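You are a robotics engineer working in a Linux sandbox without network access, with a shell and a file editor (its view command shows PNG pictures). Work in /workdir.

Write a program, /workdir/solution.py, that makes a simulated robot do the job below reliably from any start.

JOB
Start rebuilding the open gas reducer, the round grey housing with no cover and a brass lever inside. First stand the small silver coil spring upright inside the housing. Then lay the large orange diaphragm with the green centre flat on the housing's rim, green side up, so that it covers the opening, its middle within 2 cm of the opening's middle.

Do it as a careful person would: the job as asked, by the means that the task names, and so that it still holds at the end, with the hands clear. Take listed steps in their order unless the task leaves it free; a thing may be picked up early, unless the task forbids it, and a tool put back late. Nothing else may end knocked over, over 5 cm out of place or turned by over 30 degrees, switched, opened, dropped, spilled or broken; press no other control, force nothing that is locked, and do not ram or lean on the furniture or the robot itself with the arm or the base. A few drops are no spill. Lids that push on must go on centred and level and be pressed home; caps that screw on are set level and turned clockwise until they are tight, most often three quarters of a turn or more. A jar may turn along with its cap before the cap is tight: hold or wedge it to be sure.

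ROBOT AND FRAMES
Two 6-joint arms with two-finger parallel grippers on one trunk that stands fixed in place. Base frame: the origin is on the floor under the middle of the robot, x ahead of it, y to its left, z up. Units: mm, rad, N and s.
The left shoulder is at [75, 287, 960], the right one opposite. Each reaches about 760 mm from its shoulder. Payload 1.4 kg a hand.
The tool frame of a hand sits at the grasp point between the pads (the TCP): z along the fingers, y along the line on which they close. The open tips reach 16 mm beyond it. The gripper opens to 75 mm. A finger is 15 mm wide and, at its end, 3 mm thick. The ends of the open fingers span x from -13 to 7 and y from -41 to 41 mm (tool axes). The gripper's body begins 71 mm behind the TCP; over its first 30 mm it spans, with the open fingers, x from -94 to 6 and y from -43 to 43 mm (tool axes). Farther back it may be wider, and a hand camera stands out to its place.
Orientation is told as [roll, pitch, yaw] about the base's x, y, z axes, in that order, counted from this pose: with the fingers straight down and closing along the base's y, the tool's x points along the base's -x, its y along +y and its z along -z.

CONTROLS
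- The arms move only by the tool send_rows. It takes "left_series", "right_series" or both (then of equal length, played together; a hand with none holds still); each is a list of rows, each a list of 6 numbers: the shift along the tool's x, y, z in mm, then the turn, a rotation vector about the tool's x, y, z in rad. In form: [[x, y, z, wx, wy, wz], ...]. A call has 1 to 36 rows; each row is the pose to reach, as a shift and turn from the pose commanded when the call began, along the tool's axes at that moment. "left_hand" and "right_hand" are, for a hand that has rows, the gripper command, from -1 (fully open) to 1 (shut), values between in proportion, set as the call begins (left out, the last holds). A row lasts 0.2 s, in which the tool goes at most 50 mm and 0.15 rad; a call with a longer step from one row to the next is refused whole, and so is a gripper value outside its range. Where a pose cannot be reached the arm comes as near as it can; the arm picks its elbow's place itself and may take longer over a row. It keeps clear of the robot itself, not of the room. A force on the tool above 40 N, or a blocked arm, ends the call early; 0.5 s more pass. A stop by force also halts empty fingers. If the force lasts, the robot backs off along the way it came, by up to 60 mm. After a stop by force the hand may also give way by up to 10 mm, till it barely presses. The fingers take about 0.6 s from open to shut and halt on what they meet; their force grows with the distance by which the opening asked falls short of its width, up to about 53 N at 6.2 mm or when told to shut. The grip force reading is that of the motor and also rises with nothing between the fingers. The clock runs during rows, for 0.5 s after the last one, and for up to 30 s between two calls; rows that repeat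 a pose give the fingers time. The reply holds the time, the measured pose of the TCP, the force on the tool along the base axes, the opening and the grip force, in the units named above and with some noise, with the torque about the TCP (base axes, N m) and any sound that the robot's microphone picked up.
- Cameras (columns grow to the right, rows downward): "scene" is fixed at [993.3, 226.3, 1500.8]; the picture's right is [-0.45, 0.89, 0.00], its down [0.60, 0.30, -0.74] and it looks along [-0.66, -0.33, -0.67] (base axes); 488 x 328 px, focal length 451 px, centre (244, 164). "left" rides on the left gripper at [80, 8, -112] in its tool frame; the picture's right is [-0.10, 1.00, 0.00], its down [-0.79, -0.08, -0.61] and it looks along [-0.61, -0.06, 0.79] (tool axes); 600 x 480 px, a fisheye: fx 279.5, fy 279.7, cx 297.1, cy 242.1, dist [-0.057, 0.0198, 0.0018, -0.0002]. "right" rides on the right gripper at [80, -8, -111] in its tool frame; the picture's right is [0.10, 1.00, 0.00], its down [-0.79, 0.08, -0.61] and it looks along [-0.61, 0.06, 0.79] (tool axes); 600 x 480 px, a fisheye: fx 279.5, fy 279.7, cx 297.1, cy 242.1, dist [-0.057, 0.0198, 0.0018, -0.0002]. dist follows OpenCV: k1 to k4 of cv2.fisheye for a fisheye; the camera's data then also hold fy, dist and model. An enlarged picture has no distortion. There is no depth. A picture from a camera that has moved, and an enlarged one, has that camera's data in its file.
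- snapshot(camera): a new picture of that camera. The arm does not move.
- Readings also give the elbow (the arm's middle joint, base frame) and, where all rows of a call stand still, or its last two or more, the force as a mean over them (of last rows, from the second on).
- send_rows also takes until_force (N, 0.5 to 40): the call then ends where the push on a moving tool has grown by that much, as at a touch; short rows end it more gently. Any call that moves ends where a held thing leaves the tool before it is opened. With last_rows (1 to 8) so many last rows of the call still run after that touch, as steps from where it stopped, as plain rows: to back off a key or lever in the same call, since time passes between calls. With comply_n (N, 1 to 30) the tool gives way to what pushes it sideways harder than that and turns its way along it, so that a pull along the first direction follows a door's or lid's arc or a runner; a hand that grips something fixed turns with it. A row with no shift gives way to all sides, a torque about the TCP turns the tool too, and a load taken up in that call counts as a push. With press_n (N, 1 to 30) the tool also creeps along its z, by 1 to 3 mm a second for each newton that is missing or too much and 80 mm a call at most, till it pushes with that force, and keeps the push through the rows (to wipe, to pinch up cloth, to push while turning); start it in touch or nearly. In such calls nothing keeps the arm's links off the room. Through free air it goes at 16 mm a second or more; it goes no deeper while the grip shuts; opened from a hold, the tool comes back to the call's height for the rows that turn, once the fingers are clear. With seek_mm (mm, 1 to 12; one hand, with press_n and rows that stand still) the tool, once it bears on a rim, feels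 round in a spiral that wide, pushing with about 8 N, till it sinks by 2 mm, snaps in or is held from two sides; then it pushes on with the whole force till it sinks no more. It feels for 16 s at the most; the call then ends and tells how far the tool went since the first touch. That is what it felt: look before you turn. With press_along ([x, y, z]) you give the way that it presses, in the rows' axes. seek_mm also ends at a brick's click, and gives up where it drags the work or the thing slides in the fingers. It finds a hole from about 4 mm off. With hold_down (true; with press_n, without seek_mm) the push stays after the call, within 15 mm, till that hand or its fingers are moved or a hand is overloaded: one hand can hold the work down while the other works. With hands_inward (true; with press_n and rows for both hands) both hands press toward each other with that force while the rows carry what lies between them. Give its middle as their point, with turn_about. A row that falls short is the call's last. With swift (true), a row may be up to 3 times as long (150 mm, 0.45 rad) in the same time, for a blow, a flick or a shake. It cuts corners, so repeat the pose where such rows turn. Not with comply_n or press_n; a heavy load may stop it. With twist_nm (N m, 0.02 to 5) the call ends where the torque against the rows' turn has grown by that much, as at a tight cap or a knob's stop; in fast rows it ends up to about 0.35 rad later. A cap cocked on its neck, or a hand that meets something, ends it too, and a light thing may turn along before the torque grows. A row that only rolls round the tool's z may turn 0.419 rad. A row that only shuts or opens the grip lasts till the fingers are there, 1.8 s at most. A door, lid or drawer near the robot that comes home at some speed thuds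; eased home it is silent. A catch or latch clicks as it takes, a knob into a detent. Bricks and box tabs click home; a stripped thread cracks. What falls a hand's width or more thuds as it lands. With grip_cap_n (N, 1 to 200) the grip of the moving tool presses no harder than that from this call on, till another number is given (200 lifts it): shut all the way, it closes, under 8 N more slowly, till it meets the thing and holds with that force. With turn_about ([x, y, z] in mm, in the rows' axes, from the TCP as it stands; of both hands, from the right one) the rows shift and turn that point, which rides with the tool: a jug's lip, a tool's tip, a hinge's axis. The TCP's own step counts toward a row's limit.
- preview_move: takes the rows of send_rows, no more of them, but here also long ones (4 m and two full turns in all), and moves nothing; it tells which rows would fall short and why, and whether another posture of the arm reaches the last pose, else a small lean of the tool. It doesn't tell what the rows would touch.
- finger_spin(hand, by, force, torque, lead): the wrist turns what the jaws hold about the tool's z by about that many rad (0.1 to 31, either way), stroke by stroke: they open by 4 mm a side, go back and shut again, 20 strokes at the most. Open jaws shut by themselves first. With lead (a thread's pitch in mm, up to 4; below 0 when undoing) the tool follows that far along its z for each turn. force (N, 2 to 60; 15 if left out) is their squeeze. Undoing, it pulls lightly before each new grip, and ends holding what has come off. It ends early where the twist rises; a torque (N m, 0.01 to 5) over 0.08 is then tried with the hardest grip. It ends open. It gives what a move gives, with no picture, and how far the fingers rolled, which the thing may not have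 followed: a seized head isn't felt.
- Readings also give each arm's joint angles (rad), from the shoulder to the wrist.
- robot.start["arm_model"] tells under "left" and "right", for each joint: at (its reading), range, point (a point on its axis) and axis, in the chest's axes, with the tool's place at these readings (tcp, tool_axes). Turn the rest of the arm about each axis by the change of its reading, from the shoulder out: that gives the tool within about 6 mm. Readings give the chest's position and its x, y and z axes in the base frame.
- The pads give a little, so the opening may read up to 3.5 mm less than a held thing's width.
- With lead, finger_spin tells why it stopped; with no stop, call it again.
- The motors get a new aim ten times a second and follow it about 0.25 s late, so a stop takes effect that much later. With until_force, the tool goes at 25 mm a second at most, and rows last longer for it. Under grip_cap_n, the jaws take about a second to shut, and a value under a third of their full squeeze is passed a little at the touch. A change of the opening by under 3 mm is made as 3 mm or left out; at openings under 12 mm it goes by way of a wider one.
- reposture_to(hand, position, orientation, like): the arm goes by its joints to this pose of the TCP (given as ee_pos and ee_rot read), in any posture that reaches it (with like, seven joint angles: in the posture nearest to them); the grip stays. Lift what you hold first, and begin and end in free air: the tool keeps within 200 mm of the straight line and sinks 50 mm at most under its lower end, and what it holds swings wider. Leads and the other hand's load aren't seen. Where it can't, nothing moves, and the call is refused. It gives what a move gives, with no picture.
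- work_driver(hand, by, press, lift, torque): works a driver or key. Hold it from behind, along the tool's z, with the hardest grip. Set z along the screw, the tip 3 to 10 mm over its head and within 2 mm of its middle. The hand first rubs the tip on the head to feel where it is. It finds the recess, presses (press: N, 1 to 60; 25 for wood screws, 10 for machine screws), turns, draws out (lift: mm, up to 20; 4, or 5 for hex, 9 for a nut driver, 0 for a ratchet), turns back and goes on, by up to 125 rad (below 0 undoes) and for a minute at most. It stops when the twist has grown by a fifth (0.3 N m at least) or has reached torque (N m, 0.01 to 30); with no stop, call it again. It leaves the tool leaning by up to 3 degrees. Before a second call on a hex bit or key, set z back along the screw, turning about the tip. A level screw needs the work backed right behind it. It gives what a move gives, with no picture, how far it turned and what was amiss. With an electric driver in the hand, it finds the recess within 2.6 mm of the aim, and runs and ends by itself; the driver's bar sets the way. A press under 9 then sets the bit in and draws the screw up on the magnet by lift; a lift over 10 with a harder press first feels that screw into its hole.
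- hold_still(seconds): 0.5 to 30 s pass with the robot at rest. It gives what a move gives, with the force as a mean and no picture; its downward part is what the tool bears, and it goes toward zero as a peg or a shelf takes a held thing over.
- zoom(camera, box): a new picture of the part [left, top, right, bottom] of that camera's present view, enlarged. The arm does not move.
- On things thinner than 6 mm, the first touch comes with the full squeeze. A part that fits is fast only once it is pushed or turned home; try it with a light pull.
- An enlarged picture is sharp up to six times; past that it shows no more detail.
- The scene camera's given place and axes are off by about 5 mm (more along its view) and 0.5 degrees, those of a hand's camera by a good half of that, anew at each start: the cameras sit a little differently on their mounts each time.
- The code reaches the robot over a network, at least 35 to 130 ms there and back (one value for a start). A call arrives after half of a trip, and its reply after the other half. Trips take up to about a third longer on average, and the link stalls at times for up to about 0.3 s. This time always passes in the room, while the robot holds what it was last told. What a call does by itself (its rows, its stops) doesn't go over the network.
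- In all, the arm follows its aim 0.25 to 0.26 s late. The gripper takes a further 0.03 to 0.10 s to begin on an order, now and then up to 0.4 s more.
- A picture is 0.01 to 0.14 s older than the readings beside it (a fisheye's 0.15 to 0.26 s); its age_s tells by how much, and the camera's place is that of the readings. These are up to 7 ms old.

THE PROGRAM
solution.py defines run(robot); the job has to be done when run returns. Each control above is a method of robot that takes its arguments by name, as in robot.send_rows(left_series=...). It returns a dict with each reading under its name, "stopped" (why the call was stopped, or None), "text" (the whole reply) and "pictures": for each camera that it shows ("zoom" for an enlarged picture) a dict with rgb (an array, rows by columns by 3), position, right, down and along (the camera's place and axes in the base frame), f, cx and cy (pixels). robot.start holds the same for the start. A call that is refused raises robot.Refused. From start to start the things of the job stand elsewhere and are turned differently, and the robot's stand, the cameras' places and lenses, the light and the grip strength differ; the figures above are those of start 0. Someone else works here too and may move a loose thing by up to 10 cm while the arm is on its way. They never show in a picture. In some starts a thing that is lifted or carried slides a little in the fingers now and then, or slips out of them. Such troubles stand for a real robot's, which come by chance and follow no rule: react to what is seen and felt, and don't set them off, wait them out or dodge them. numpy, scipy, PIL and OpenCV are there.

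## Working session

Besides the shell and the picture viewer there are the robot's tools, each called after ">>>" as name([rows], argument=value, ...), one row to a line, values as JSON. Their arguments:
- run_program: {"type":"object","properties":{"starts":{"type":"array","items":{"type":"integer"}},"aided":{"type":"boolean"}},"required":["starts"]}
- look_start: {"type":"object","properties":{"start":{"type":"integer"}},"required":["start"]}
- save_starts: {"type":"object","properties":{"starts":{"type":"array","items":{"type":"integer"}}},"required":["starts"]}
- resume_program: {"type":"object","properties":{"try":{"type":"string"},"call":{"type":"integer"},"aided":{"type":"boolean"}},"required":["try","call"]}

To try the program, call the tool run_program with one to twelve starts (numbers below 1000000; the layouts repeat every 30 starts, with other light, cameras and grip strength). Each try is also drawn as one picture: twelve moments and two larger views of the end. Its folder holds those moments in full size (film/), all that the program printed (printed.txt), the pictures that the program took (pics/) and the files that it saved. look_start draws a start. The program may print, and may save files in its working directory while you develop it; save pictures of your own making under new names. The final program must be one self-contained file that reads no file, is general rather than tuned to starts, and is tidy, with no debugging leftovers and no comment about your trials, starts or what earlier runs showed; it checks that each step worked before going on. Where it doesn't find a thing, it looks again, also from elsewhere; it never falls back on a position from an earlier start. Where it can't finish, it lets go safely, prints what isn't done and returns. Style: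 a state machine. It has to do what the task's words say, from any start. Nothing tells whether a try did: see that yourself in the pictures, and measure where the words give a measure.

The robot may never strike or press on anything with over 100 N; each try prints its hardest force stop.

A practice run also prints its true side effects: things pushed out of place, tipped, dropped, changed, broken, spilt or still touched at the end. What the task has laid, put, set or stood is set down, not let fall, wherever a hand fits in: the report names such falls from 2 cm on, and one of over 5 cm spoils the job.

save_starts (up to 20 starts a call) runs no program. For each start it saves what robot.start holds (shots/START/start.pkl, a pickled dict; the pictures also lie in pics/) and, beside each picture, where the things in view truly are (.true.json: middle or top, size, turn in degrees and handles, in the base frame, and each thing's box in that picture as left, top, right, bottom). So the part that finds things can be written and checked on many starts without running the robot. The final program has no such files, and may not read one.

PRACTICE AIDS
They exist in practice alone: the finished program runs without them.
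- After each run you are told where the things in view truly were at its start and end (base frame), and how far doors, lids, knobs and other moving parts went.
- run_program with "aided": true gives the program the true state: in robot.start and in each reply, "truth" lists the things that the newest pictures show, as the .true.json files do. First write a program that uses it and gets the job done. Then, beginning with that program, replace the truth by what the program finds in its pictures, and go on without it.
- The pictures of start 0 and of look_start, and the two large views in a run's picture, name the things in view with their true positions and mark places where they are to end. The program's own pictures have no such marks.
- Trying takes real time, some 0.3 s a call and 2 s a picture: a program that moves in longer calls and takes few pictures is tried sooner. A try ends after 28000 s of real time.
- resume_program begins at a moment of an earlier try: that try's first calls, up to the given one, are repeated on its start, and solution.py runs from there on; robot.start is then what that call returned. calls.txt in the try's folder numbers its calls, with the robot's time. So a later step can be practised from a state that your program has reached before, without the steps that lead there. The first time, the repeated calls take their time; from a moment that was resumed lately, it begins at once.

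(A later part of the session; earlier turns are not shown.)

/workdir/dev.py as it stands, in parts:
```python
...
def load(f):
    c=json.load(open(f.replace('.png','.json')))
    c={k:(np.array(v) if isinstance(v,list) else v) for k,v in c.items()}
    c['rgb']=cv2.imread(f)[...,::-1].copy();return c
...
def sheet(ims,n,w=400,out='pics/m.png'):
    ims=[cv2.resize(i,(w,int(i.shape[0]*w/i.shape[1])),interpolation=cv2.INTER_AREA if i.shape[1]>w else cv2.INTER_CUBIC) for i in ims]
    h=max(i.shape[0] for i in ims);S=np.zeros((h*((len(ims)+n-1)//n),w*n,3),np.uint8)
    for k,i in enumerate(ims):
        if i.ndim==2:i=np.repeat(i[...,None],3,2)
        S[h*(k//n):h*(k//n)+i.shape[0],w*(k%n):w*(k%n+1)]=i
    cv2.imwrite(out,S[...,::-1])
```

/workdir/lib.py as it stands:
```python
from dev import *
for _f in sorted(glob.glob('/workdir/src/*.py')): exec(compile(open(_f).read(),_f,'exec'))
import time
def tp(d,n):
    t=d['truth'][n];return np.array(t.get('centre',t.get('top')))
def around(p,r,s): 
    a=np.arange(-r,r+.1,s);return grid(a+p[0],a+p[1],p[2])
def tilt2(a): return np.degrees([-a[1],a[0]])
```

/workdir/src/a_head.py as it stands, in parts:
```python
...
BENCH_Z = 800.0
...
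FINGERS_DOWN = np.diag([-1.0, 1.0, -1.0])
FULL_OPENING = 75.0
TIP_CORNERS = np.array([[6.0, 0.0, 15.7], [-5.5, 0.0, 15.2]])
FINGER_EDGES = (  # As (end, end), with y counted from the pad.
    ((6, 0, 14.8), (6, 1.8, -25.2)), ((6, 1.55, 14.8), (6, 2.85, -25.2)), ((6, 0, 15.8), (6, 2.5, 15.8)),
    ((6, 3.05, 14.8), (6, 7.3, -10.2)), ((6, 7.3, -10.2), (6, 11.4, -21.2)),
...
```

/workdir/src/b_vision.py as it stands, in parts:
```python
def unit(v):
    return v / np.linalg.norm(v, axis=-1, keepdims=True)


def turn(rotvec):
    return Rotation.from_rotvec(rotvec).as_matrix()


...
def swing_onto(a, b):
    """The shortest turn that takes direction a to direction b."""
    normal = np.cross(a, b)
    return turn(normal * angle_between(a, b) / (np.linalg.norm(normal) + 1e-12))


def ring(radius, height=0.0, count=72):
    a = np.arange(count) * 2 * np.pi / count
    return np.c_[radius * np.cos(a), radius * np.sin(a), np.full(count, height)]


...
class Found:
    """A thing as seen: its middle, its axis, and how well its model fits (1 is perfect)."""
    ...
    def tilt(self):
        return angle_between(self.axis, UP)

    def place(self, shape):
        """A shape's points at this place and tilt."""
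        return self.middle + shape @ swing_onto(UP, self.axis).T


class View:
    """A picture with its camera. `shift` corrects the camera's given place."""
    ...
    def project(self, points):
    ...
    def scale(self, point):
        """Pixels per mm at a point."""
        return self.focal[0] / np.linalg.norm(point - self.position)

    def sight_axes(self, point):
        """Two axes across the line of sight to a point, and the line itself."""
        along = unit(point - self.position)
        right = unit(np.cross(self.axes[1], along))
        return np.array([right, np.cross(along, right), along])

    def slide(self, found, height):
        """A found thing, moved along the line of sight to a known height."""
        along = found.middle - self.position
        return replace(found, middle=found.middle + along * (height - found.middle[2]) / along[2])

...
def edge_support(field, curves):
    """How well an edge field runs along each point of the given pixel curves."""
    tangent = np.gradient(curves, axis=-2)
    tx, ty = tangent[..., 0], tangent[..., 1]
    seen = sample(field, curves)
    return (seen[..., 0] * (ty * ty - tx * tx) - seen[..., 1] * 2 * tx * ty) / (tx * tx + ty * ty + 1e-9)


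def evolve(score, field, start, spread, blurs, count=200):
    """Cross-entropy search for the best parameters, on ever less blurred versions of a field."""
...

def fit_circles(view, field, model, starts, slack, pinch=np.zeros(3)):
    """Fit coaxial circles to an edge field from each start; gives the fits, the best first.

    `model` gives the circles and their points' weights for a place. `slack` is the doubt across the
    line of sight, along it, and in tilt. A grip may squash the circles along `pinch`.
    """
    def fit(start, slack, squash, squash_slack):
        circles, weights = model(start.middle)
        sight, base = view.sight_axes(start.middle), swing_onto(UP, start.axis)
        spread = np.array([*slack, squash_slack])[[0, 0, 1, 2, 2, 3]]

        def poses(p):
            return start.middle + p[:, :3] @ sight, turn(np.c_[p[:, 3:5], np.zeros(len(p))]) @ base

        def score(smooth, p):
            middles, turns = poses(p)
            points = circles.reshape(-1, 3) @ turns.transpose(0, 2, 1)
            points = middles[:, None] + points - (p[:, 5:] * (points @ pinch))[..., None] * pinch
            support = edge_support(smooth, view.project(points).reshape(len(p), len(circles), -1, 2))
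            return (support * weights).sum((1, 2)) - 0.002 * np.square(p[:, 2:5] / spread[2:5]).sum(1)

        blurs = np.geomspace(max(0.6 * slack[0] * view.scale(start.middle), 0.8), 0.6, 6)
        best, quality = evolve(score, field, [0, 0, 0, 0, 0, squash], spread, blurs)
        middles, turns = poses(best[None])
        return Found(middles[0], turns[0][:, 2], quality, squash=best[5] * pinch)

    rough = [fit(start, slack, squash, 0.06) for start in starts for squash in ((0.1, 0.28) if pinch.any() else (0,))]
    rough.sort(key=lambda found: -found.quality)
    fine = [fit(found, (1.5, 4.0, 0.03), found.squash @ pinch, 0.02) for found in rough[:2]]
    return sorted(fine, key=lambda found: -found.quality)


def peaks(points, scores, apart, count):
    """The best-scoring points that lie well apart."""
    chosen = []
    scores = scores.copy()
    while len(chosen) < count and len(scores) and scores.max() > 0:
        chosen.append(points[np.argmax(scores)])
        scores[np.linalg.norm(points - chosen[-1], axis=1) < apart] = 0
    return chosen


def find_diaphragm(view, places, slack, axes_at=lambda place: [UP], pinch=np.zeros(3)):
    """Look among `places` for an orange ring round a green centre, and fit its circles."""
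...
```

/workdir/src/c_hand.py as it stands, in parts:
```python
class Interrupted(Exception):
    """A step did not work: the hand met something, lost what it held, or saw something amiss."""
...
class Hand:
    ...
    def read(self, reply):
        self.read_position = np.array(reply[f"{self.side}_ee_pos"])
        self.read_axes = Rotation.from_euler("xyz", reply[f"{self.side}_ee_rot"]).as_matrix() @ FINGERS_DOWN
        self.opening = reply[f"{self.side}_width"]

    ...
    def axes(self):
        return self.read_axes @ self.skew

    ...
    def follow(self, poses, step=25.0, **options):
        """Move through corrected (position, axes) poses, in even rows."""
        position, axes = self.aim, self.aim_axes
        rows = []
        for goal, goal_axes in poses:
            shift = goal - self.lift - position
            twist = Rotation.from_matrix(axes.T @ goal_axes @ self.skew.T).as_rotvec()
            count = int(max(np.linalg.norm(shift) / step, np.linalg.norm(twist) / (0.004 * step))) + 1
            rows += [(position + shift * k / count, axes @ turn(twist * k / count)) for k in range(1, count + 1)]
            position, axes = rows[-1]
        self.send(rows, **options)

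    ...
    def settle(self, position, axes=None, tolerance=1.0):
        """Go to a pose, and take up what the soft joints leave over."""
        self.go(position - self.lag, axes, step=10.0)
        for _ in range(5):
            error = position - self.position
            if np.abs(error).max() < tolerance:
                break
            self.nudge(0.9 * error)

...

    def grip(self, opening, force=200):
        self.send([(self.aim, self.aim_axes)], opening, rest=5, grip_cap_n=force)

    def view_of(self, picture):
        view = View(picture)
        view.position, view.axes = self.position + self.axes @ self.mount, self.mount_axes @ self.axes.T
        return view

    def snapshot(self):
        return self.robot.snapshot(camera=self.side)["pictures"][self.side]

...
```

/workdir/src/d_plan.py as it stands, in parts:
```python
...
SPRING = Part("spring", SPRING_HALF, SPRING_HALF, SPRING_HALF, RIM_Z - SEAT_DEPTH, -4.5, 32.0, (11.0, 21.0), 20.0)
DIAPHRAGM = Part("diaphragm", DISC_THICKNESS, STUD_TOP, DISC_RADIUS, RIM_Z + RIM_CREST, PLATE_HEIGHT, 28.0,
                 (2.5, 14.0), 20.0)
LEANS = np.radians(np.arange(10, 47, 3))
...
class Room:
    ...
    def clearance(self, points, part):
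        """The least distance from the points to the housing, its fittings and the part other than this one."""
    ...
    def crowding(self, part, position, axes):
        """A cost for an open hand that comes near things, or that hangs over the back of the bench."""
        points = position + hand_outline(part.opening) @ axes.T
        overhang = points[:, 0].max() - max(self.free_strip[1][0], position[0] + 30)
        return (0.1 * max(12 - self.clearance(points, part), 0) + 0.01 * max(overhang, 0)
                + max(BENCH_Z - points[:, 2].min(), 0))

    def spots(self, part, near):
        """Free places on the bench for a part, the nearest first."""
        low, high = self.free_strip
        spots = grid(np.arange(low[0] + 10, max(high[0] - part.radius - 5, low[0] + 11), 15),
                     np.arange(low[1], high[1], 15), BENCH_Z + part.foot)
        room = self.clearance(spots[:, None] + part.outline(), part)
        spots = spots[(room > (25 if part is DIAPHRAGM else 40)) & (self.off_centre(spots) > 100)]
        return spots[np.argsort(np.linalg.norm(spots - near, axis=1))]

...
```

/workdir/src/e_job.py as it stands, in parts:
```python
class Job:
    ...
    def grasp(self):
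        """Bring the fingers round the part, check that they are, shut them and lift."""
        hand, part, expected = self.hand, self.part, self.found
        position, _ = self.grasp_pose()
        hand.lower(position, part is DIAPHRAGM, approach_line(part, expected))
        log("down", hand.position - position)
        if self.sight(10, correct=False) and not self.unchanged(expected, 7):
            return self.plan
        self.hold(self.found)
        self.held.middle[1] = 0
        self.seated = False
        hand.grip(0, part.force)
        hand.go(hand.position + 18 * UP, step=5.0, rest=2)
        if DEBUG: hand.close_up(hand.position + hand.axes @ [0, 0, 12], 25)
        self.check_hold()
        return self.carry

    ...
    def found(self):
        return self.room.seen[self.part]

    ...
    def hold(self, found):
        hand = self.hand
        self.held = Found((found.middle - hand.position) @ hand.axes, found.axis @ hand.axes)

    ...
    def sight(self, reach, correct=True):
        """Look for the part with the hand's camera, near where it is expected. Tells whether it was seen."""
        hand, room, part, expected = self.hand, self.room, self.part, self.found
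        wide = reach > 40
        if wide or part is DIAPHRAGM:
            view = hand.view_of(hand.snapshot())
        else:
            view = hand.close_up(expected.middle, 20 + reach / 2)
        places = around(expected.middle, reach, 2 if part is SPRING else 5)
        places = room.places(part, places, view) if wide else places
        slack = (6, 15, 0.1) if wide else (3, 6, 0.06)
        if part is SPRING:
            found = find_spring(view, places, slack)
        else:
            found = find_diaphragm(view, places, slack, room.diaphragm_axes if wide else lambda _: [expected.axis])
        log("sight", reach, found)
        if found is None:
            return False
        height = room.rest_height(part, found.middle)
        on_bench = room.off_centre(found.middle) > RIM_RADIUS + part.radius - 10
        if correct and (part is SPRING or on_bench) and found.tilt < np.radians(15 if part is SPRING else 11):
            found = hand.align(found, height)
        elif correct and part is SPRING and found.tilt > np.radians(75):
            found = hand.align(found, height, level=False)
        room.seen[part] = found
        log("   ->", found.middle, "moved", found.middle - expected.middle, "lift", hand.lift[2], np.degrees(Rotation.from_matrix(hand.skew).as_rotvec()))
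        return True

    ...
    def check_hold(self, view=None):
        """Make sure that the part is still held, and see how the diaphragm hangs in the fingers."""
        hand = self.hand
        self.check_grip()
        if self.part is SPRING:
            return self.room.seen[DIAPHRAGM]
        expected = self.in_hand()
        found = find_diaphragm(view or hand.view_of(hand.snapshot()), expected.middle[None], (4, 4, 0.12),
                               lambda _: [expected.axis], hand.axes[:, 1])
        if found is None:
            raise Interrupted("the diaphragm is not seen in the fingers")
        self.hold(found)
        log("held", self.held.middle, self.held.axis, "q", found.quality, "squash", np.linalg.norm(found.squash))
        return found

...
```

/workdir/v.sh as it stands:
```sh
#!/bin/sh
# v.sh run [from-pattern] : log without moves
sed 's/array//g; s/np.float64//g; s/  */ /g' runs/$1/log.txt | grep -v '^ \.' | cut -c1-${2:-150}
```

View /workdir/pics/m.png

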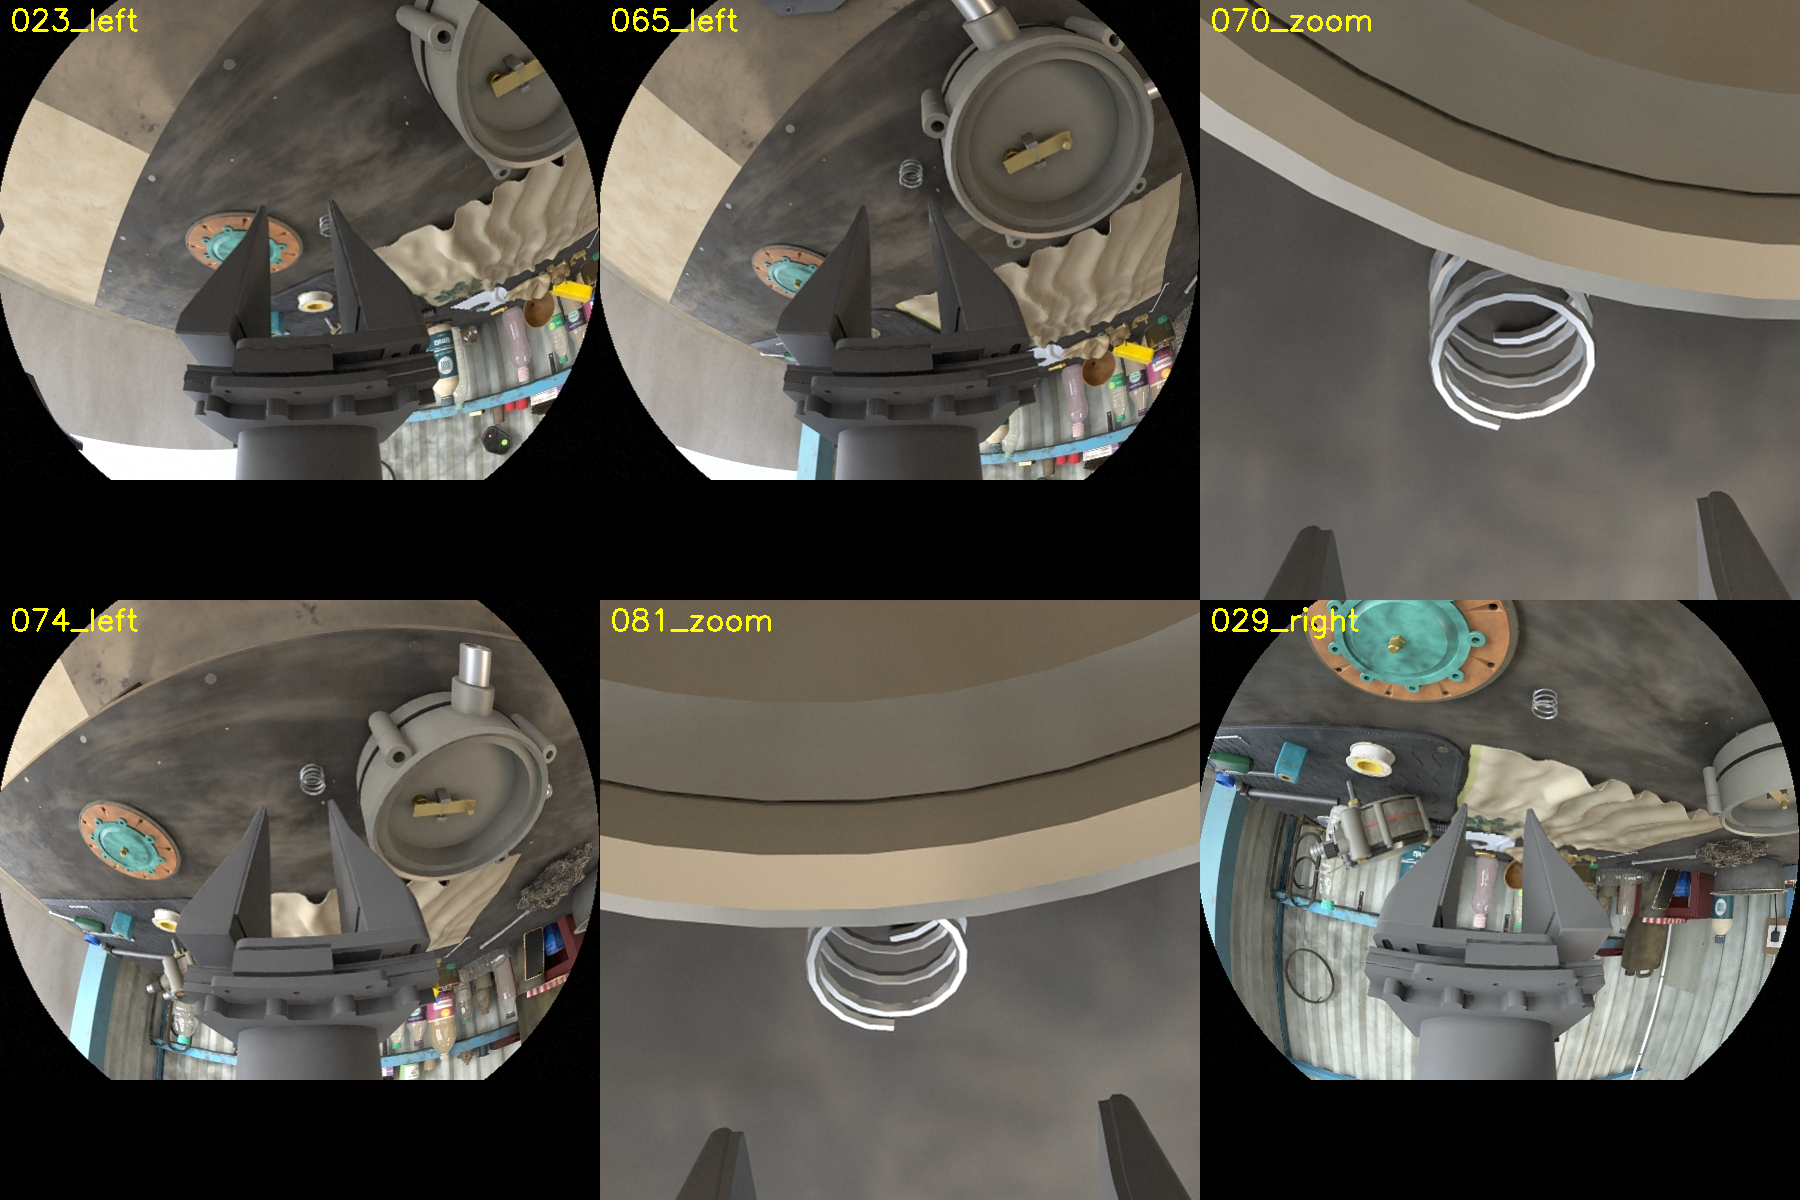

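```bash
cd /workdir && python3 - <<'E'
import re
p='src/b_vision.py'; s=open(p).read()
a=s.index('def fit_circles('); b=s.index('def peaks(')
s=s[:a]+'''def fit_circles(view, field, model, starts, slack, pinch=np.zeros(3)):
    """Fit coaxial circles to an edge field from each start; gives the fits, the best first.

    `model` gives the circles and their points' weights for a place. `slack` is the doubt across the
    line of sight, along it, and in tilt. Fingers that close along `pinch` centre the circles and
    squash them that way.
    """
    firmness = np.array([0.25, 1, 1, 1, 0.25, 1]) if pinch.any() else 1.0

    def fit(start, slack, squash_slack):
        circles, weights = model(start.middle)
        sight, base = view.sight_axes(start.middle), swing_onto(UP, start.axis)
        hinges = np.array([sight[0], np.cross(start.axis, sight[0])])
        spread = firmness * np.array([*slack, squash_slack])[[0, 0, 1, 2, 2, 3]]

        def poses(p):
            return start.middle + p[:, :3] @ sight, turn(p[:, 3:5] @ hinges) @ base

        def score(smooth, p):
            middles, turns = poses(p)
            points = circles.reshape(-1, 3) @ turns.transpose(0, 2, 1)
            points = middles[:, None] + points - (p[:, 5:] * (points @ pinch))[..., None] * pinch
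            support = edge_support(smooth, view.project(points).reshape(len(p), len(circles), -1, 2))
            return (support * weights).sum((1, 2)) - 0.002 * np.square(p[:, :5] / spread[:5]).sum(1)

        blurs = np.geomspace(max(0.6 * slack[0] * view.scale(start.middle), 0.8), 0.6, 6)
        best, quality = evolve(score, field, [0, 0, 0, 0, 0, start.squash @ pinch], spread, blurs)
        middles, turns = poses(best[None])
        return Found(middles[0], turns[0][:, 2], quality, squash=best[5] * pinch)

    squashes = np.arange(0.05, 0.55, 0.1) if pinch.any() else [0.0]
    rough = [fit(replace(start, squash=squash * pinch), slack, 0.04) for start in starts for squash in squashes]
    rough.sort(key=lambda found: -found.quality)
    return sorted((fit(found, (1.5, 4.0, 0.03), 0.02) for found in rough[:2]), key=lambda found: -found.quality)


'''+s[b:]
open(p,'w').write(s)
E
cat > t9.py <<'E'
from lib import *
import sys,re
MOUNT={}
def toolframe(run,side,c):
    c0=load(f'runs/{run}/pics/000_{side}.png')
    d=pickle.load(open('shots/%d/start.pkl'%(int(run.split('start')[1])%30),'rb'))
    A0=Rotation.from_euler('xyz',d[side+'_ee_rot']).as_matrix()@FINGERS_DOWN
    v0=View(c0); mount=(v0.position-np.array(d[side+'_ee_pos']))@A0; ma=v0.axes@A0
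    src=run if not run.startswith('013') else '011_start2'
    m=re.search(side+r' mount \[(.*?)\]',open(f'runs/{src}/log.txt').read())
    mount=mount+np.array(m.group(1).split(),float)
    v=View(c); v.position=mount; v.axes=ma
    return v
def draw(v,f):
    im=cv2.resize(v.rgb.astype(np.uint8),None,fx=2,fy=2,interpolation=cv2.INTER_CUBIC)
    if f is not None:
        for r,z in DISC_CIRCLES:
            P=f.place(ring(r,z))-f.middle
            if f.squash.any(): P=P-np.outer(P@unit(f.squash),f.squash)
            for u in v.project(P+f.middle): cv2.circle(im,(int(u[0]*2+1),int(u[1]*2+1)),1,(255,255,0),-1)
    return im[100:600,300:900]
ims=[]
for run,side,ks,mid,ax in [('011_start2','left',[79,82,86,90,93,96],[10.7,0,14.1],[-.52,0,-.85]),('013_start2','left',[81,138],[10.7,0,14.1],[-.52,0,-.85])]:
    for k in ks:
        c=load(f'runs/{run}/pics/{k:03d}_{side}.png')
        v=toolframe('011_start2',side,c)
        # turn the tool frame so that the disc is about level
        W=swing_onto(unit(np.array(ax)),UP)
        v.position=W@v.position; v.axes=v.axes@W.T
        t=time.time()
        f=find_diaphragm(v,(W@np.array(mid))[None],(4,4,0.12),lambda _:[UP],W[:,1])
        print(run,k,f and (f.middle@W,f.axis@W,round(f.quality,2),round(np.linalg.norm(f.squash),2)),round(time.time()-t,1))
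        ims.append(draw(v,f))
sheet(ims,4,480)
E
python3 t9.py
```

```text
011_start2 79 (array([11.53, -0.08, 11.77]), array([-0.56, -0.02, -0.83]), 0.4, np.float64(0.32)) 0.7
011_start2 82 (array([10.16, -0.24, 14.67]), array([-0.5 , -0.02, -0.87]), 0.37, np.float64(0.3)) 0.7
011_start2 86 (array([10.28, -0.18, 14.37]), array([-0.5 , -0.02, -0.86]), 0.4, np.float64(0.31)) 0.7
011_start2 90 (array([10.41, -0.13, 14.1 ]), array([-0.5 , -0.02, -0.86]), 0.36, np.float64(0.31)) 0.7
011_start2 93 (array([10.09, -0.22, 14.98]), array([-0.5 , -0.02, -0.87]), 0.37, np.float64(0.3)) 0.7
011_start2 96 (array([10.59, -0.01, 13.46]), array([-0.51, -0.02, -0.86]), 0.38, np.float64(0.31)) 0.7
013_start2 81 (array([11.19, -0.12, 12.61]), array([-0.56, -0.02, -0.83]), 0.36, np.float64(0.39)) 0.7
013_start2 138 (array([11.34,  0.98, 12.08]), array([-0.56,  0.01, -0.83]), 0.36, np.float64(0.4)) 0.7
```

View /workdir/pics/m.png

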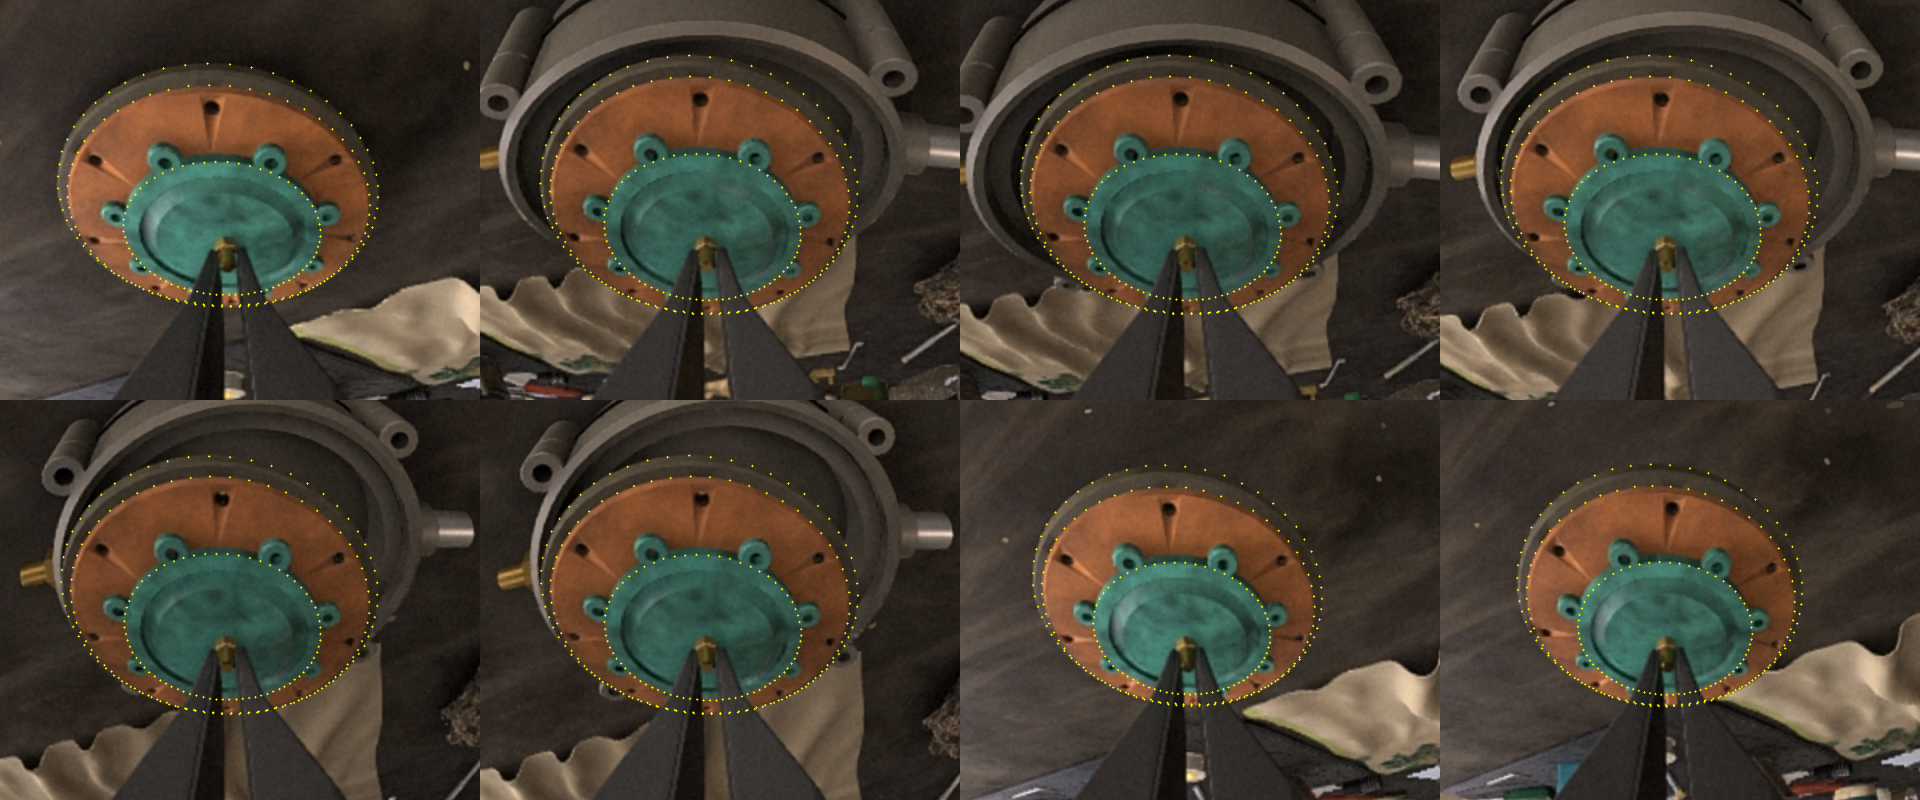

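```bash
cd /workdir && python3 - <<'E'
def sub(p,*pairs):
    s=open(p).read()
    for a,b in zip(pairs[::2],pairs[1::2]):
        assert s.count(a)==1,(p,a,s.count(a))
        s=s.replace(a,b)
    open(p,'w').write(s)
sub('src/c_hand.py',
'''            count = int(max(np.linalg.norm(shift) / step, np.linalg.norm(twist) / (0.004 * step))) + 1
''','''            count = int(max(np.linalg.norm(shift), 300 * np.linalg.norm(twist)) / step) + 1
''',
'''            if np.abs(error).max() < tolerance:
''','''            if np.abs(error[:2]).max() < tolerance and abs(error[2]) < 5:
''')
sub('src/d_plan.py',
'''                 (2.5, 14.0), 20.0)''','''                 (1.5, 14.0), FULL_GRIP)''',
'''        """A cost for an open hand that comes near things, or that hangs over the back of the bench."""
''','''        """A cost for an open hand that comes near things, hangs over the back of the bench, or can't see its tips."""
''',
'''        return (0.1 * max(12 - self.clearance(points, part), 0) + 0.01 * max(overhang, 0)
                + max(BENCH_Z - points[:, 2].min(), 0))
''','''        return (0.1 * max(12 - self.clearance(points, part), 0) + 0.01 * max(overhang, 0)
                + 0.04 * max(13 - self.clearance(position + SIGHT_LINE @ axes.T, part), 0)
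                + max(BENCH_Z - points[:, 2].min(), 0))
''',
'(25 if part is DIAPHRAGM else 40)','(25 if part is DIAPHRAGM else 50)')
sub('src/a_head.py',
'''FULL_OPENING = 75.0
''','''FULL_OPENING = 75.0
FULL_GRIP = 200.0
SIGHT_LINE = np.linspace((5.0, 0.0, 5.0), (80.0, 0.0, -111.0), 20)
''')
sub('src/c_hand.py','def grip(self, opening, force=200):','def grip(self, opening, force=FULL_GRIP):')
sub('src/e_job.py',
'''        if correct and (part is SPRING or on_bench) and found.tilt < np.radians(15 if part is SPRING else 11):
''','''        if part is SPRING and found.quality < 0.85:
            found = view.slide(found, height)
        elif correct and (part is SPRING or on_bench) and found.tilt < np.radians(15 if part is SPRING else 11):
''',
'''        found = find_diaphragm(view or hand.view_of(hand.snapshot()), expected.middle[None], (4, 4, 0.12),
                               lambda _: [expected.axis], hand.axes[:, 1])
        if found is None:
            raise Interrupted("the diaphragm is not seen in the fingers")
        self.hold(found)
''','''        view = view or hand.view_of(hand.snapshot())
        found = find_diaphragm(view, view.slide(expected, expected.middle[2] + 4).middle[None], (4, 4, 0.12),
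                               lambda _: [expected.axis], hand.axes[:, 1])
        if found is None:
            raise Interrupted("the diaphragm is not seen in the fingers")
        # The squashed diaphragm bulges, so its size tells nothing of its distance.
        distance = np.linalg.norm(expected.middle - view.position)
        self.hold(replace(found, middle=view.position + distance * unit(found.middle - view.position)))
''',
'''        self.held.middle[1] = 0
''','''        self.held.middle[1] = 0
        log("gripped", self.held.middle, self.held.axis)
''')
E
sh build.sh
```

```text
(no output)
```

>>> run_program(starts=[0,2,4,5])

```text
start 0: the program ran to its end; ended at 159 s after 122 calls; force stops 0; side effects: none; picture: runs/015_start0/film.png
truly, at the start (base frame, mm): idle spring middle [479.0, -53.0, 808.0], turned -96.0 degrees; reducer two top [494.0, 130.0, 830.0], turned 89.0 degrees; orange diaphragm middle [523.0, -190.0, 808.0], turned -47.0 degrees; open reducer rim top [494.0, 130.0, 854.0], turned 124.0 degrees; reducer valve lever middle [494.0, 118.0, 840.0], turned to -0.0 degrees (shut 0.0, open 14.0); flat gas reducer middle [488.0, 146.0, 827.0], turned 89.0 degrees
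truly, at the end (base frame, mm): reducer two top [494.0, 130.0, 830.0], turned 89.0 degrees; orange diaphragm middle [494.0, 135.0, 863.0], turned -2.0 degrees; open reducer rim top [494.0, 130.0, 854.0], turned 124.0 degrees; flat gas reducer middle [488.0, 146.0, 827.0], turned 89.0 degrees; teal solenoid coil middle [695.0, -352.0, 825.0], turned -125.0 degrees; hex key middle [675.0, -481.0, 807.0], turned -88.0 degrees; thread tape spool middle [695.0, -240.0, 813.0], turned -80.0 degrees
truly, parts that move: reducer valve lever turns from 0 (shut) to 14 (open) degrees: -0 at the start, -0 to -0 on the way, -0 at the end
Done: the spring stands in the housing and the diaphragm lies on its rim.

start 2: the program ran to its end; ended at 149 s after 110 calls; force stops 0; side effects: none; picture: runs/015_start2/film.png
truly, at the start (base frame, mm): idle spring middle [429.0, -171.0, 808.0], turned -8.0 degrees; reducer two top [506.0, 214.0, 830.0], turned -11.0 degrees; orange diaphragm middle [522.0, -61.0, 808.0], turned 77.0 degrees; open reducer rim top [506.0, 214.0, 854.0], turned 24.0 degrees; reducer valve lever middle [494.0, 216.0, 840.0], turned to -0.0 degrees (shut 0.0, open 14.0); flat gas reducer middle [523.0, 217.0, 827.0], turned -11.0 degrees; hex key middle [675.0, -481.0, 807.0], turned -88.0 degrees
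truly, at the end (base frame, mm): reducer two top [506.0, 214.0, 830.0], turned -11.0 degrees; orange diaphragm middle [505.0, 218.0, 863.0], turned 82.0 degrees; open reducer rim top [506.0, 214.0, 854.0], turned 24.0 degrees; flat gas reducer middle [523.0, 217.0, 827.0], turned -11.0 degrees; teal solenoid coil middle [695.0, -352.0, 825.0], turned -125.0 degrees; hex key middle [675.0, -481.0, 807.0], turned -88.0 degrees
truly, parts that move: reducer valve lever turns from 0 (shut) to 14 (open) degrees: -0 at the start, -0 to -0 on the way, -0 at the end; probe rod slides from -85 (shut) to 0 (open) mm: -0 at the start, -0 to -0 on the way, -0 at the end
Trouble in carry: stopped in row 10 (left hand): the held thing left the tool; the commanded pose is now the measured one
Done: the spring stands in the housing and the diaphragm lies on its rim.

start 4: the program ran to its end; ended at 150 s after 120 calls; force stops 0; side effects: none; picture: runs/015_start4/film.png
truly, at the start (base frame, mm): idle spring middle [432.0, -103.0, 808.0], turned 142.0 degrees; reducer two top [531.0, 70.0, 830.0], turned 87.0 degrees; orange diaphragm middle [530.0, -110.0, 808.0], turned -90.0 degrees; open reducer rim top [531.0, 70.0, 854.0], turned 122.0 degrees; reducer valve lever middle [530.0, 58.0, 840.0], turned to -0.0 degrees (shut 0.0, open 14.0); flat gas reducer middle [525.0, 86.0, 827.0], turned 87.0 degrees
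truly, at the end (base frame, mm): reducer two top [531.0, 70.0, 830.0], turned 87.0 degrees; orange diaphragm middle [528.0, 67.0, 863.0], turned -66.0 degrees; open reducer rim top [531.0, 70.0, 854.0], turned 122.0 degrees; flat gas reducer middle [525.0, 86.0, 827.0], turned 87.0 degrees; teal solenoid coil middle [695.0, -352.0, 825.0], turned -125.0 degrees; hex key middle [675.0, -481.0, 807.0], turned -88.0 degrees
truly, parts that move: reducer valve lever turns from 0 (shut) to 14 (open) degrees: -0 at the start, -0 to -0 on the way, -0 at the end
Done: the spring stands in the housing and the diaphragm lies on its rim.

start 5: the program ran to its end; ended at 159 s after 121 calls; force stops 0; side effects: none; picture: runs/015_start5/film.png
truly, at the start (base frame, mm): idle spring middle [419.0, -125.0, 808.0], turned 75.0 degrees; reducer two top [463.0, 168.0, 830.0], turned -7.0 degrees; orange diaphragm middle [538.0, -77.0, 808.0], turned -10.0 degrees; open reducer rim top [463.0, 168.0, 854.0], turned 28.0 degrees; reducer valve lever middle [451.0, 169.0, 840.0], turned to -0.0 degrees (shut 0.0, open 14.0); flat gas reducer middle [480.0, 173.0, 827.0], turned -7.0 degrees; hex key middle [675.0, -531.0, 807.0], turned -88.0 degrees
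truly, at the end (base frame, mm): reducer two top [463.0, 168.0, 830.0], turned -7.0 degrees; orange diaphragm middle [465.0, 171.0, 863.0], turned 26.0 degrees; open reducer rim top [463.0, 168.0, 854.0], turned 28.0 degrees; flat gas reducer middle [480.0, 173.0, 827.0], turned -7.0 degrees; thread tape spool middle [695.0, -290.0, 813.0], turned -80.0 degrees; teal solenoid coil middle [695.0, -402.0, 825.0], turned -125.0 degrees
truly, parts that move: reducer valve lever turns from 0 (shut) to 14 (open) degrees: -0 at the start, -0 to -0 on the way, -0 at the end
Done: the spring stands in the housing and the diaphragm lies on its rim.
```

```bash
cd /workdir && for s in 0 2 4 5; do echo == $s; ./v.sh 015_start$s 130 | grep -E "plan \(|gripped|held|line up|touch|seated|IN PLACE|TROUBLE|down \["; done
```

```text
== 0
plan ('left', (0.3839724354387525), ([22., 0.]), None)
down [ 0.33 -0.68 0.56]
gripped [ 1.75 0. 13.39] [-0.38 0.01 -0.93]
line up [ 0.15 -2.68 -32.75] 1.0
touch [ 1.45 -1.32 -0.85]
IN PLACE? spring [ 34.26 -1.14 -14.3 ] 0.0
plan ('right', (0.8604977979285973), ([22., 0.]), ([476.02, -40.53, 803. ]))
down [ 0.34 -0.44 -0.19]
gripped [ 4.23 0. 21.59] [-0.39 -0.01 -0.92]
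held [ 4.86 -0.22 21.95] [-0.4 -0. -0.92] q 0.44 squash 0.35
touch [ 0.33 -0.09 1.34]
plan ('left', (0.3839724354387525), ([22., 0.]), None)
down [ 0.49 -0.9 -0.91]
gripped [ 4.99 0. 20.63] [-0.38 0.01 -0.93]
held [ 5.65 1.32 21.06] [-0.41 0.05 -0.91] q 0.34 squash 0.37
held [ 6.1 1.61 21.31] [-0.4 0.06 -0.91] q 0.31 squash 0.37
held [ 6.27 1.59 21.41] [-0.41 0.06 -0.91] q 0.33 squash 0.37
line up [ 0.35 -0.6 -6.32] 0.72
touch [ 1.15 0. -2.08]
held [ 6.28 1.19 21.4 ] [-0.44 0.06 -0.9 ] q 0.37 squash 0.38
seated [-1.85 -0.61 1.45] 1.63
IN PLACE? diaphragm [0.82 4.51 5.3 ] 1.27
== 2
plan ('left', (0.6632251157578454), ([34., 0.]), None)
down [-0.16 -0.02 -0.6 ]
gripped [ 1.95 0. 12.34] [-0.58 0.01 -0.81]
line up [ -1.17 -1.79 -35.09] 1.5
touch [ 3.37 -0.21 -3.61]
IN PLACE? spring [ 34.99 7.95 -14.3 ] 0.0
plan ('left', (0.6632251157578454), ([34., 0.]), None)
down [-0.08 -0.99 -0.84]
gripped [ 6.98 0. 20.15] [-0.53 0. -0.85]
held [ 8.38 -1. 20.82] [-0.56 -0.03 -0.83] q 0.39 squash 0.39
TROUBLE stopped in row 10 (left hand): the held thing left the tool; the commanded pose is now the measured one
plan ('left', (0.3839724354387525), ([22., 0.]), None)
down [-0.18 -1.09 -0.12]
gripped [ 4.84 0. 21.63] [-0.38 0.01 -0.93]
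held [ 4.45 -0.34 21.39] [-0.4 -0.02 -0.91] q 0.37 squash 0.37
held [ 4. -0.02 21.16] [-0.4 -0.02 -0.91] q 0.37 squash 0.38
held [ 3.96 0.01 21.14] [-0.41 -0.01 -0.91] q 0.36 squash 0.38
line up [-0.64 -3.43 -8.82] 1.45
held [ 4.16 0.04 21.26] [-0.4 -0.02 -0.92] q 0.36 squash 0.38
line up [ 0.93 -0.19 -7.66] 0.92
touch [ 0.37 -0.31 -2.14]
held [ 4.3 0.15 21.34] [-0.43 -0.01 -0.9 ] q 0.39 squash 0.38
seated [-0.59 1.4 0.98] 1.68
IN PLACE? diaphragm [-1.04 3.62 5.3 ] 1.78
== 4
plan ('left', (0.4363323129985824), ([22., 15.]), None)
plan ('left', (0.4363323129985824), ([25., 0.]), None)
plan ('left', (0.5410520681182421), ([31., 0.]), None)
down [ 1.38 -0.17 -0.69]
gripped [ 1.66 0. 13.56] [-0.49 0.02 -0.87]
line up [ -1.61 -2.33 -32.89] 1.93
touch [ 2.21 -1.37 -1.91]
IN PLACE? spring [ 31.29 7.56 -14.3 ] 0.0
plan ('left', (0.9559261918792691), ([40., 0.]), ([445.39, -85.67, 803. ]))
down [ 0.11 -0.53 -1.6 ]
gripped [ 8.34 0. 18.44] [-0.65 0. -0.76]
held [ 8.91 1.58 18.78] [-0.66 0.03 -0.75] q 0.34 squash 0.36
touch [ 0.99 -0.82 -0.55]
plan ('left', (0.3839724354387525), ([22., 0.]), None)
down [ 1.05 -0.59 -1.92]
gripped [ 6. 0. 19.95] [-0.39 0. -0.92]
held [ 6.8 1.31 20.41] [-0.41 0.07 -0.91] q 0.31 squash 0.36
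held [ 6.78 1.24 20.4 ] [-0.41 0.05 -0.91] q 0.3 squash 0.36
held [ 6.31 1.5 20.15] [-0.44 0.06 -0.9 ] q 0.32 squash 0.38
line up [ 0.44 -2.06 -4.49] 2.43
touch [ 0.96 0.36 -0.41]
held [ 6.46 1.12 20.22] [-0.44 0.05 -0.9 ] q 0.34 squash 0.38
seated [-1.56 -1.14 0.07] 1.68
IN PLACE? diaphragm [-3.32 -3.38 5.3 ] 0.7
== 5
plan ('left', (0.4363323129985824), ([25., 0.]), None)
down [-0.09 0.44 -0.04]
gripped [ 2.17 0. 12.5 ] [-0.42 0.03 -0.91]
line up [ 1.95 -0.58 -32.77] 1.91
touch [ 1.95 -0.32 -2.53]
IN PLACE? spring [ 29.74 -16.12 -14.3 ] 0.0
plan ('right', (11.016014416632926), ([ 25., -45.]), ([431.53, -39.57, 803. ]))
down [-0.71 0.02 0.18]
gripped [ 3.52 0. 21.73] [-0.38 -0. -0.92]
held [ 3.43 0.62 21.63] [-0.43 0.01 -0.9 ] q 0.43 squash 0.38
touch [1.14 1.48 0.4 ]
plan ('left', (0.2792526803190927), ([16., 0.]), None)
down [ 0.65 -0.55 -1.65]
gripped [ 2.61 0. 21.02] [-0.23 0.01 -0.97]
held [ 2.59 -0.06 21.01] [-0.25 0.01 -0.97] q 0.32 squash 0.36
held [ 2.27 0.02 20.82] [-0.24 0. -0.97] q 0.33 squash 0.37
held [ 2.62 -0.01 21.03] [-0.22 0.01 -0.97] q 0.35 squash 0.36
line up [ 0.11 0.56 -10.96] 1.05
touch [ 1.39 -0.86 -1.44]
held [ 2.63 -0.01 21.03] [-0.27 0.01 -0.96] q 0.36 squash 0.35
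seated [-1.68 1.37 0.82] 0.64
IN PLACE? diaphragm [2.27 3.01 5.3 ] 1.52
```

View /workdir/runs/015_start2/film.png

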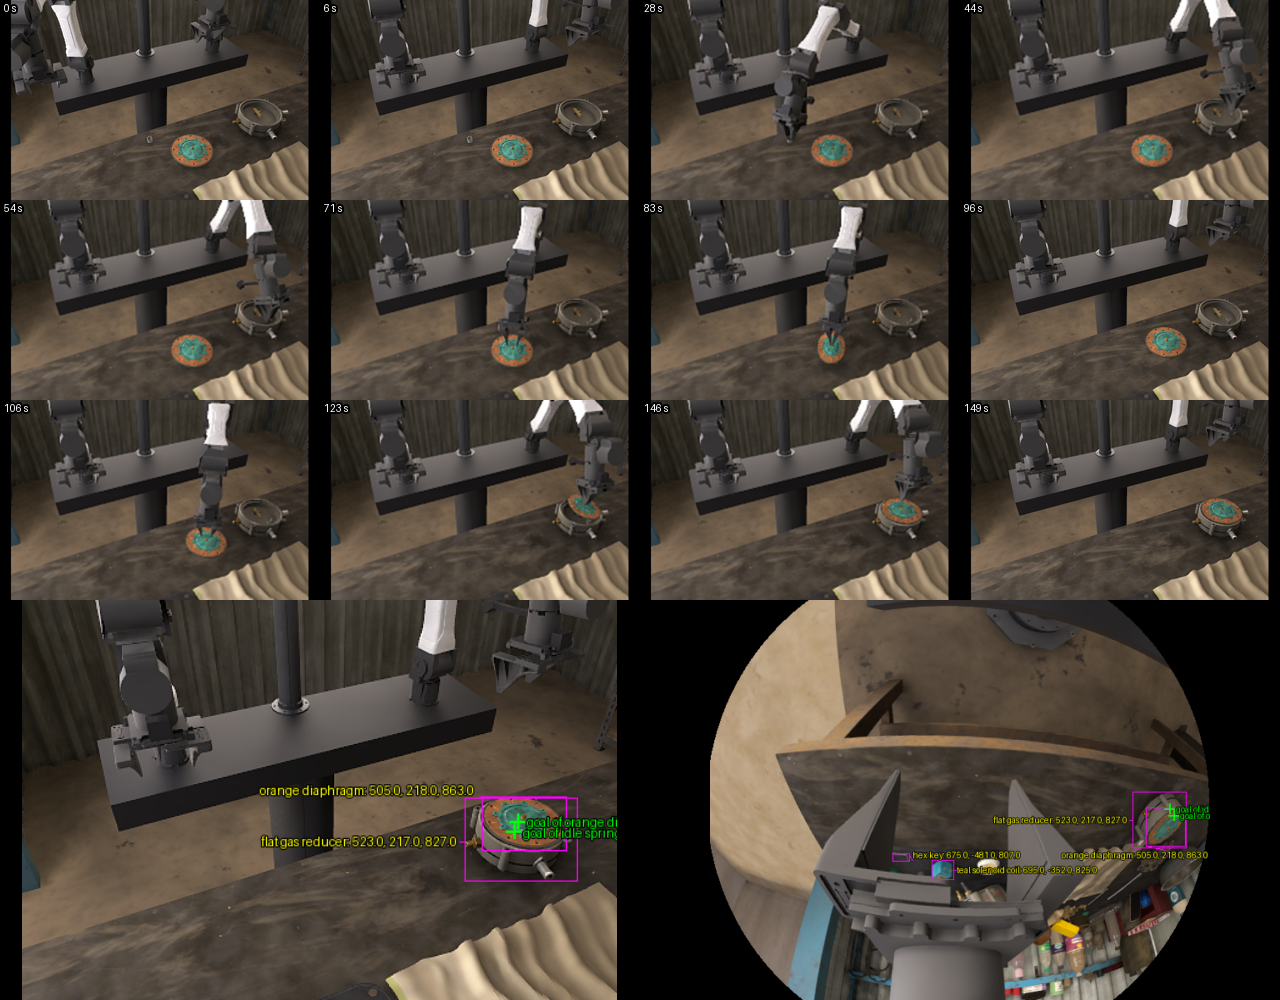

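```bash
cd /workdir && ./v.sh 015_start5 150 | sed -n 1,45p | grep -v "^ ->" ; ls shots/5 shots/5/pics; python3 -c "
import json;d=json.load(open('shots/5/pics/000_scene.true.json'));print(json.dumps(d)[:2500])"
```

```text
STATE survey spring left
left mount [-1.19 -1.44 2.05] 0.49
right mount [-3.69 -3.73 3.02] 0.42
scan rim <[469.11 173.5 855.68] ax[-0.01 0. 1. ] q0.57> cover None
scan dia <[536.32 -79.37 795.48] ax[-0.02 -0.01 1. ] q0.50> <[541.21 -74.57 803. ] ax[-0.02 -0.01 1. ] q0.50>
scan spring <[ 429.12 -115.55 815.24] ax[ 0.01 -0. 1. ] q0.92>
STATE plan spring left
plan ('left', (0.4363323129985824), ([25., 0.]), None)
STATE approach spring left
sight 150 <[ 413.32 -110.3 803.61] ax[ 0.09 -0.02 1. ] q0.92>
move ('left', (0.4363323129985824), ([25., 0.]), None)
STATE close_in spring left
sight 20 <[ 422.95 -110.52 809.35] ax[0.01 0. 1. ] q0.96>
sight 20 <[ 423.72 -110.09 808.67] ax[-0. 0. 1.] q0.96>
STATE grasp spring left
down [-0.09 0.44 -0.04]
sight 10 <[ 422.85 -109.86 807.96] ax[0.01 0.02 1. ] q0.84>
gripped [ 2.17 0. 12.5 ] [-0.42 0.03 -0.91]
STATE carry spring left
STATE line_up spring left
rim <[463.73 173.43 851.83] ax[-0.01 -0. 1. ] q0.46>
rim <[463.9 173.16 852.57] ax[0. 0. 1.] q0.43>
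line up [ 1.95 -0.58 -32.77] 1.91
STATE set_down spring left
touch [ 1.95 -0.32 -2.53]
STATE let_go spring left
sight 20 <[493.21 157.46 838.67] ax[ 0.01 -0.01 1. ] q0.90>
STATE plan spring left
IN PLACE? spring [ 29.74 -16.12 -14.3 ] 0.0
plan ('right', (11.016014416632926), ([ 25., -45.]), ([431.53, -39.57, 803. ]))
STATE approach diaphragm right
sight 150 <[539.22 -78.23 802.58] ax[ 0. -0.03 1. ] q0.55>
move ('right', (0.7753881050419891), ([22., 0.]), ([431.53, -39.57, 803. ]))
STATE close_in diaphragm right
sight 20 <[538.25 -78.05 803.09] ax[0.01 0. 1. ] q0.52>
sight 20 <[538.44 -77.64 802.67] ax[-0. -0. 1.] q0.50>
shots/5:
pics
start.pkl

shots/5/pics:
000_left.json
000_left.png
000_left.true.json
000_right.json
000_right.png
000_right.true.json
000_scene.json
000_scene.png
000_scene.true.json
{"time_s": 0.0, "things": [{"name": "idle spring", "centre": [419.0, -125.0, 808.0], "size": [17.0, 17.0, 17.0], "yaw": 75.0, "tilt": 0, "foot_top_z": [800.0, 817.0], "box": [180, 204, 189, 215]}, {"name": "reducer two", "top": [463.0, 168.0, 830.0], "size": [99.0, 99.0], "yaw": -7.0}, {"name": "orange diaphragm", "centre": [538.0, -77.0, 808.0], "size": [138.0, 138.0, 17.0], "yaw": -10.0, "tilt": 0, "foot_top_z": [800.0, 817.0], "box": [128, 232, 205, 292]}, {"name": "open reducer rim", "top": [463.0, 168.0, 854.0], "size": [152.0, 152.0], "yaw": 28.0}, {"name": "reducer valve lever", "centre": [451.0, 169.0, 840.0], "moves": "turns", "axis": [0.11, 0.99, 0.0], "pivot": [448.0, 170.0, 839.0], "now": -0.0, "shut_open": [0.0, 14.0], "box": [303, 257, 324, 278]}, {"name": "flat gas reducer", "centre": [480.0, 173.0, 827.0], "size": [176.0, 207.0, 55.0], "yaw": -7.0, "tilt": 0, "foot_top_z": [800.0, 855.0], "box": [259, 230, 373, 326]}, {"name": "hex key", "centre": [675.0, -531.0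, 807.0], "size": [87.0, 28.0, 4.0], "yaw": -88.0, "tilt": 0, "foot_top_z": [805.0, 809.0]}]}
```

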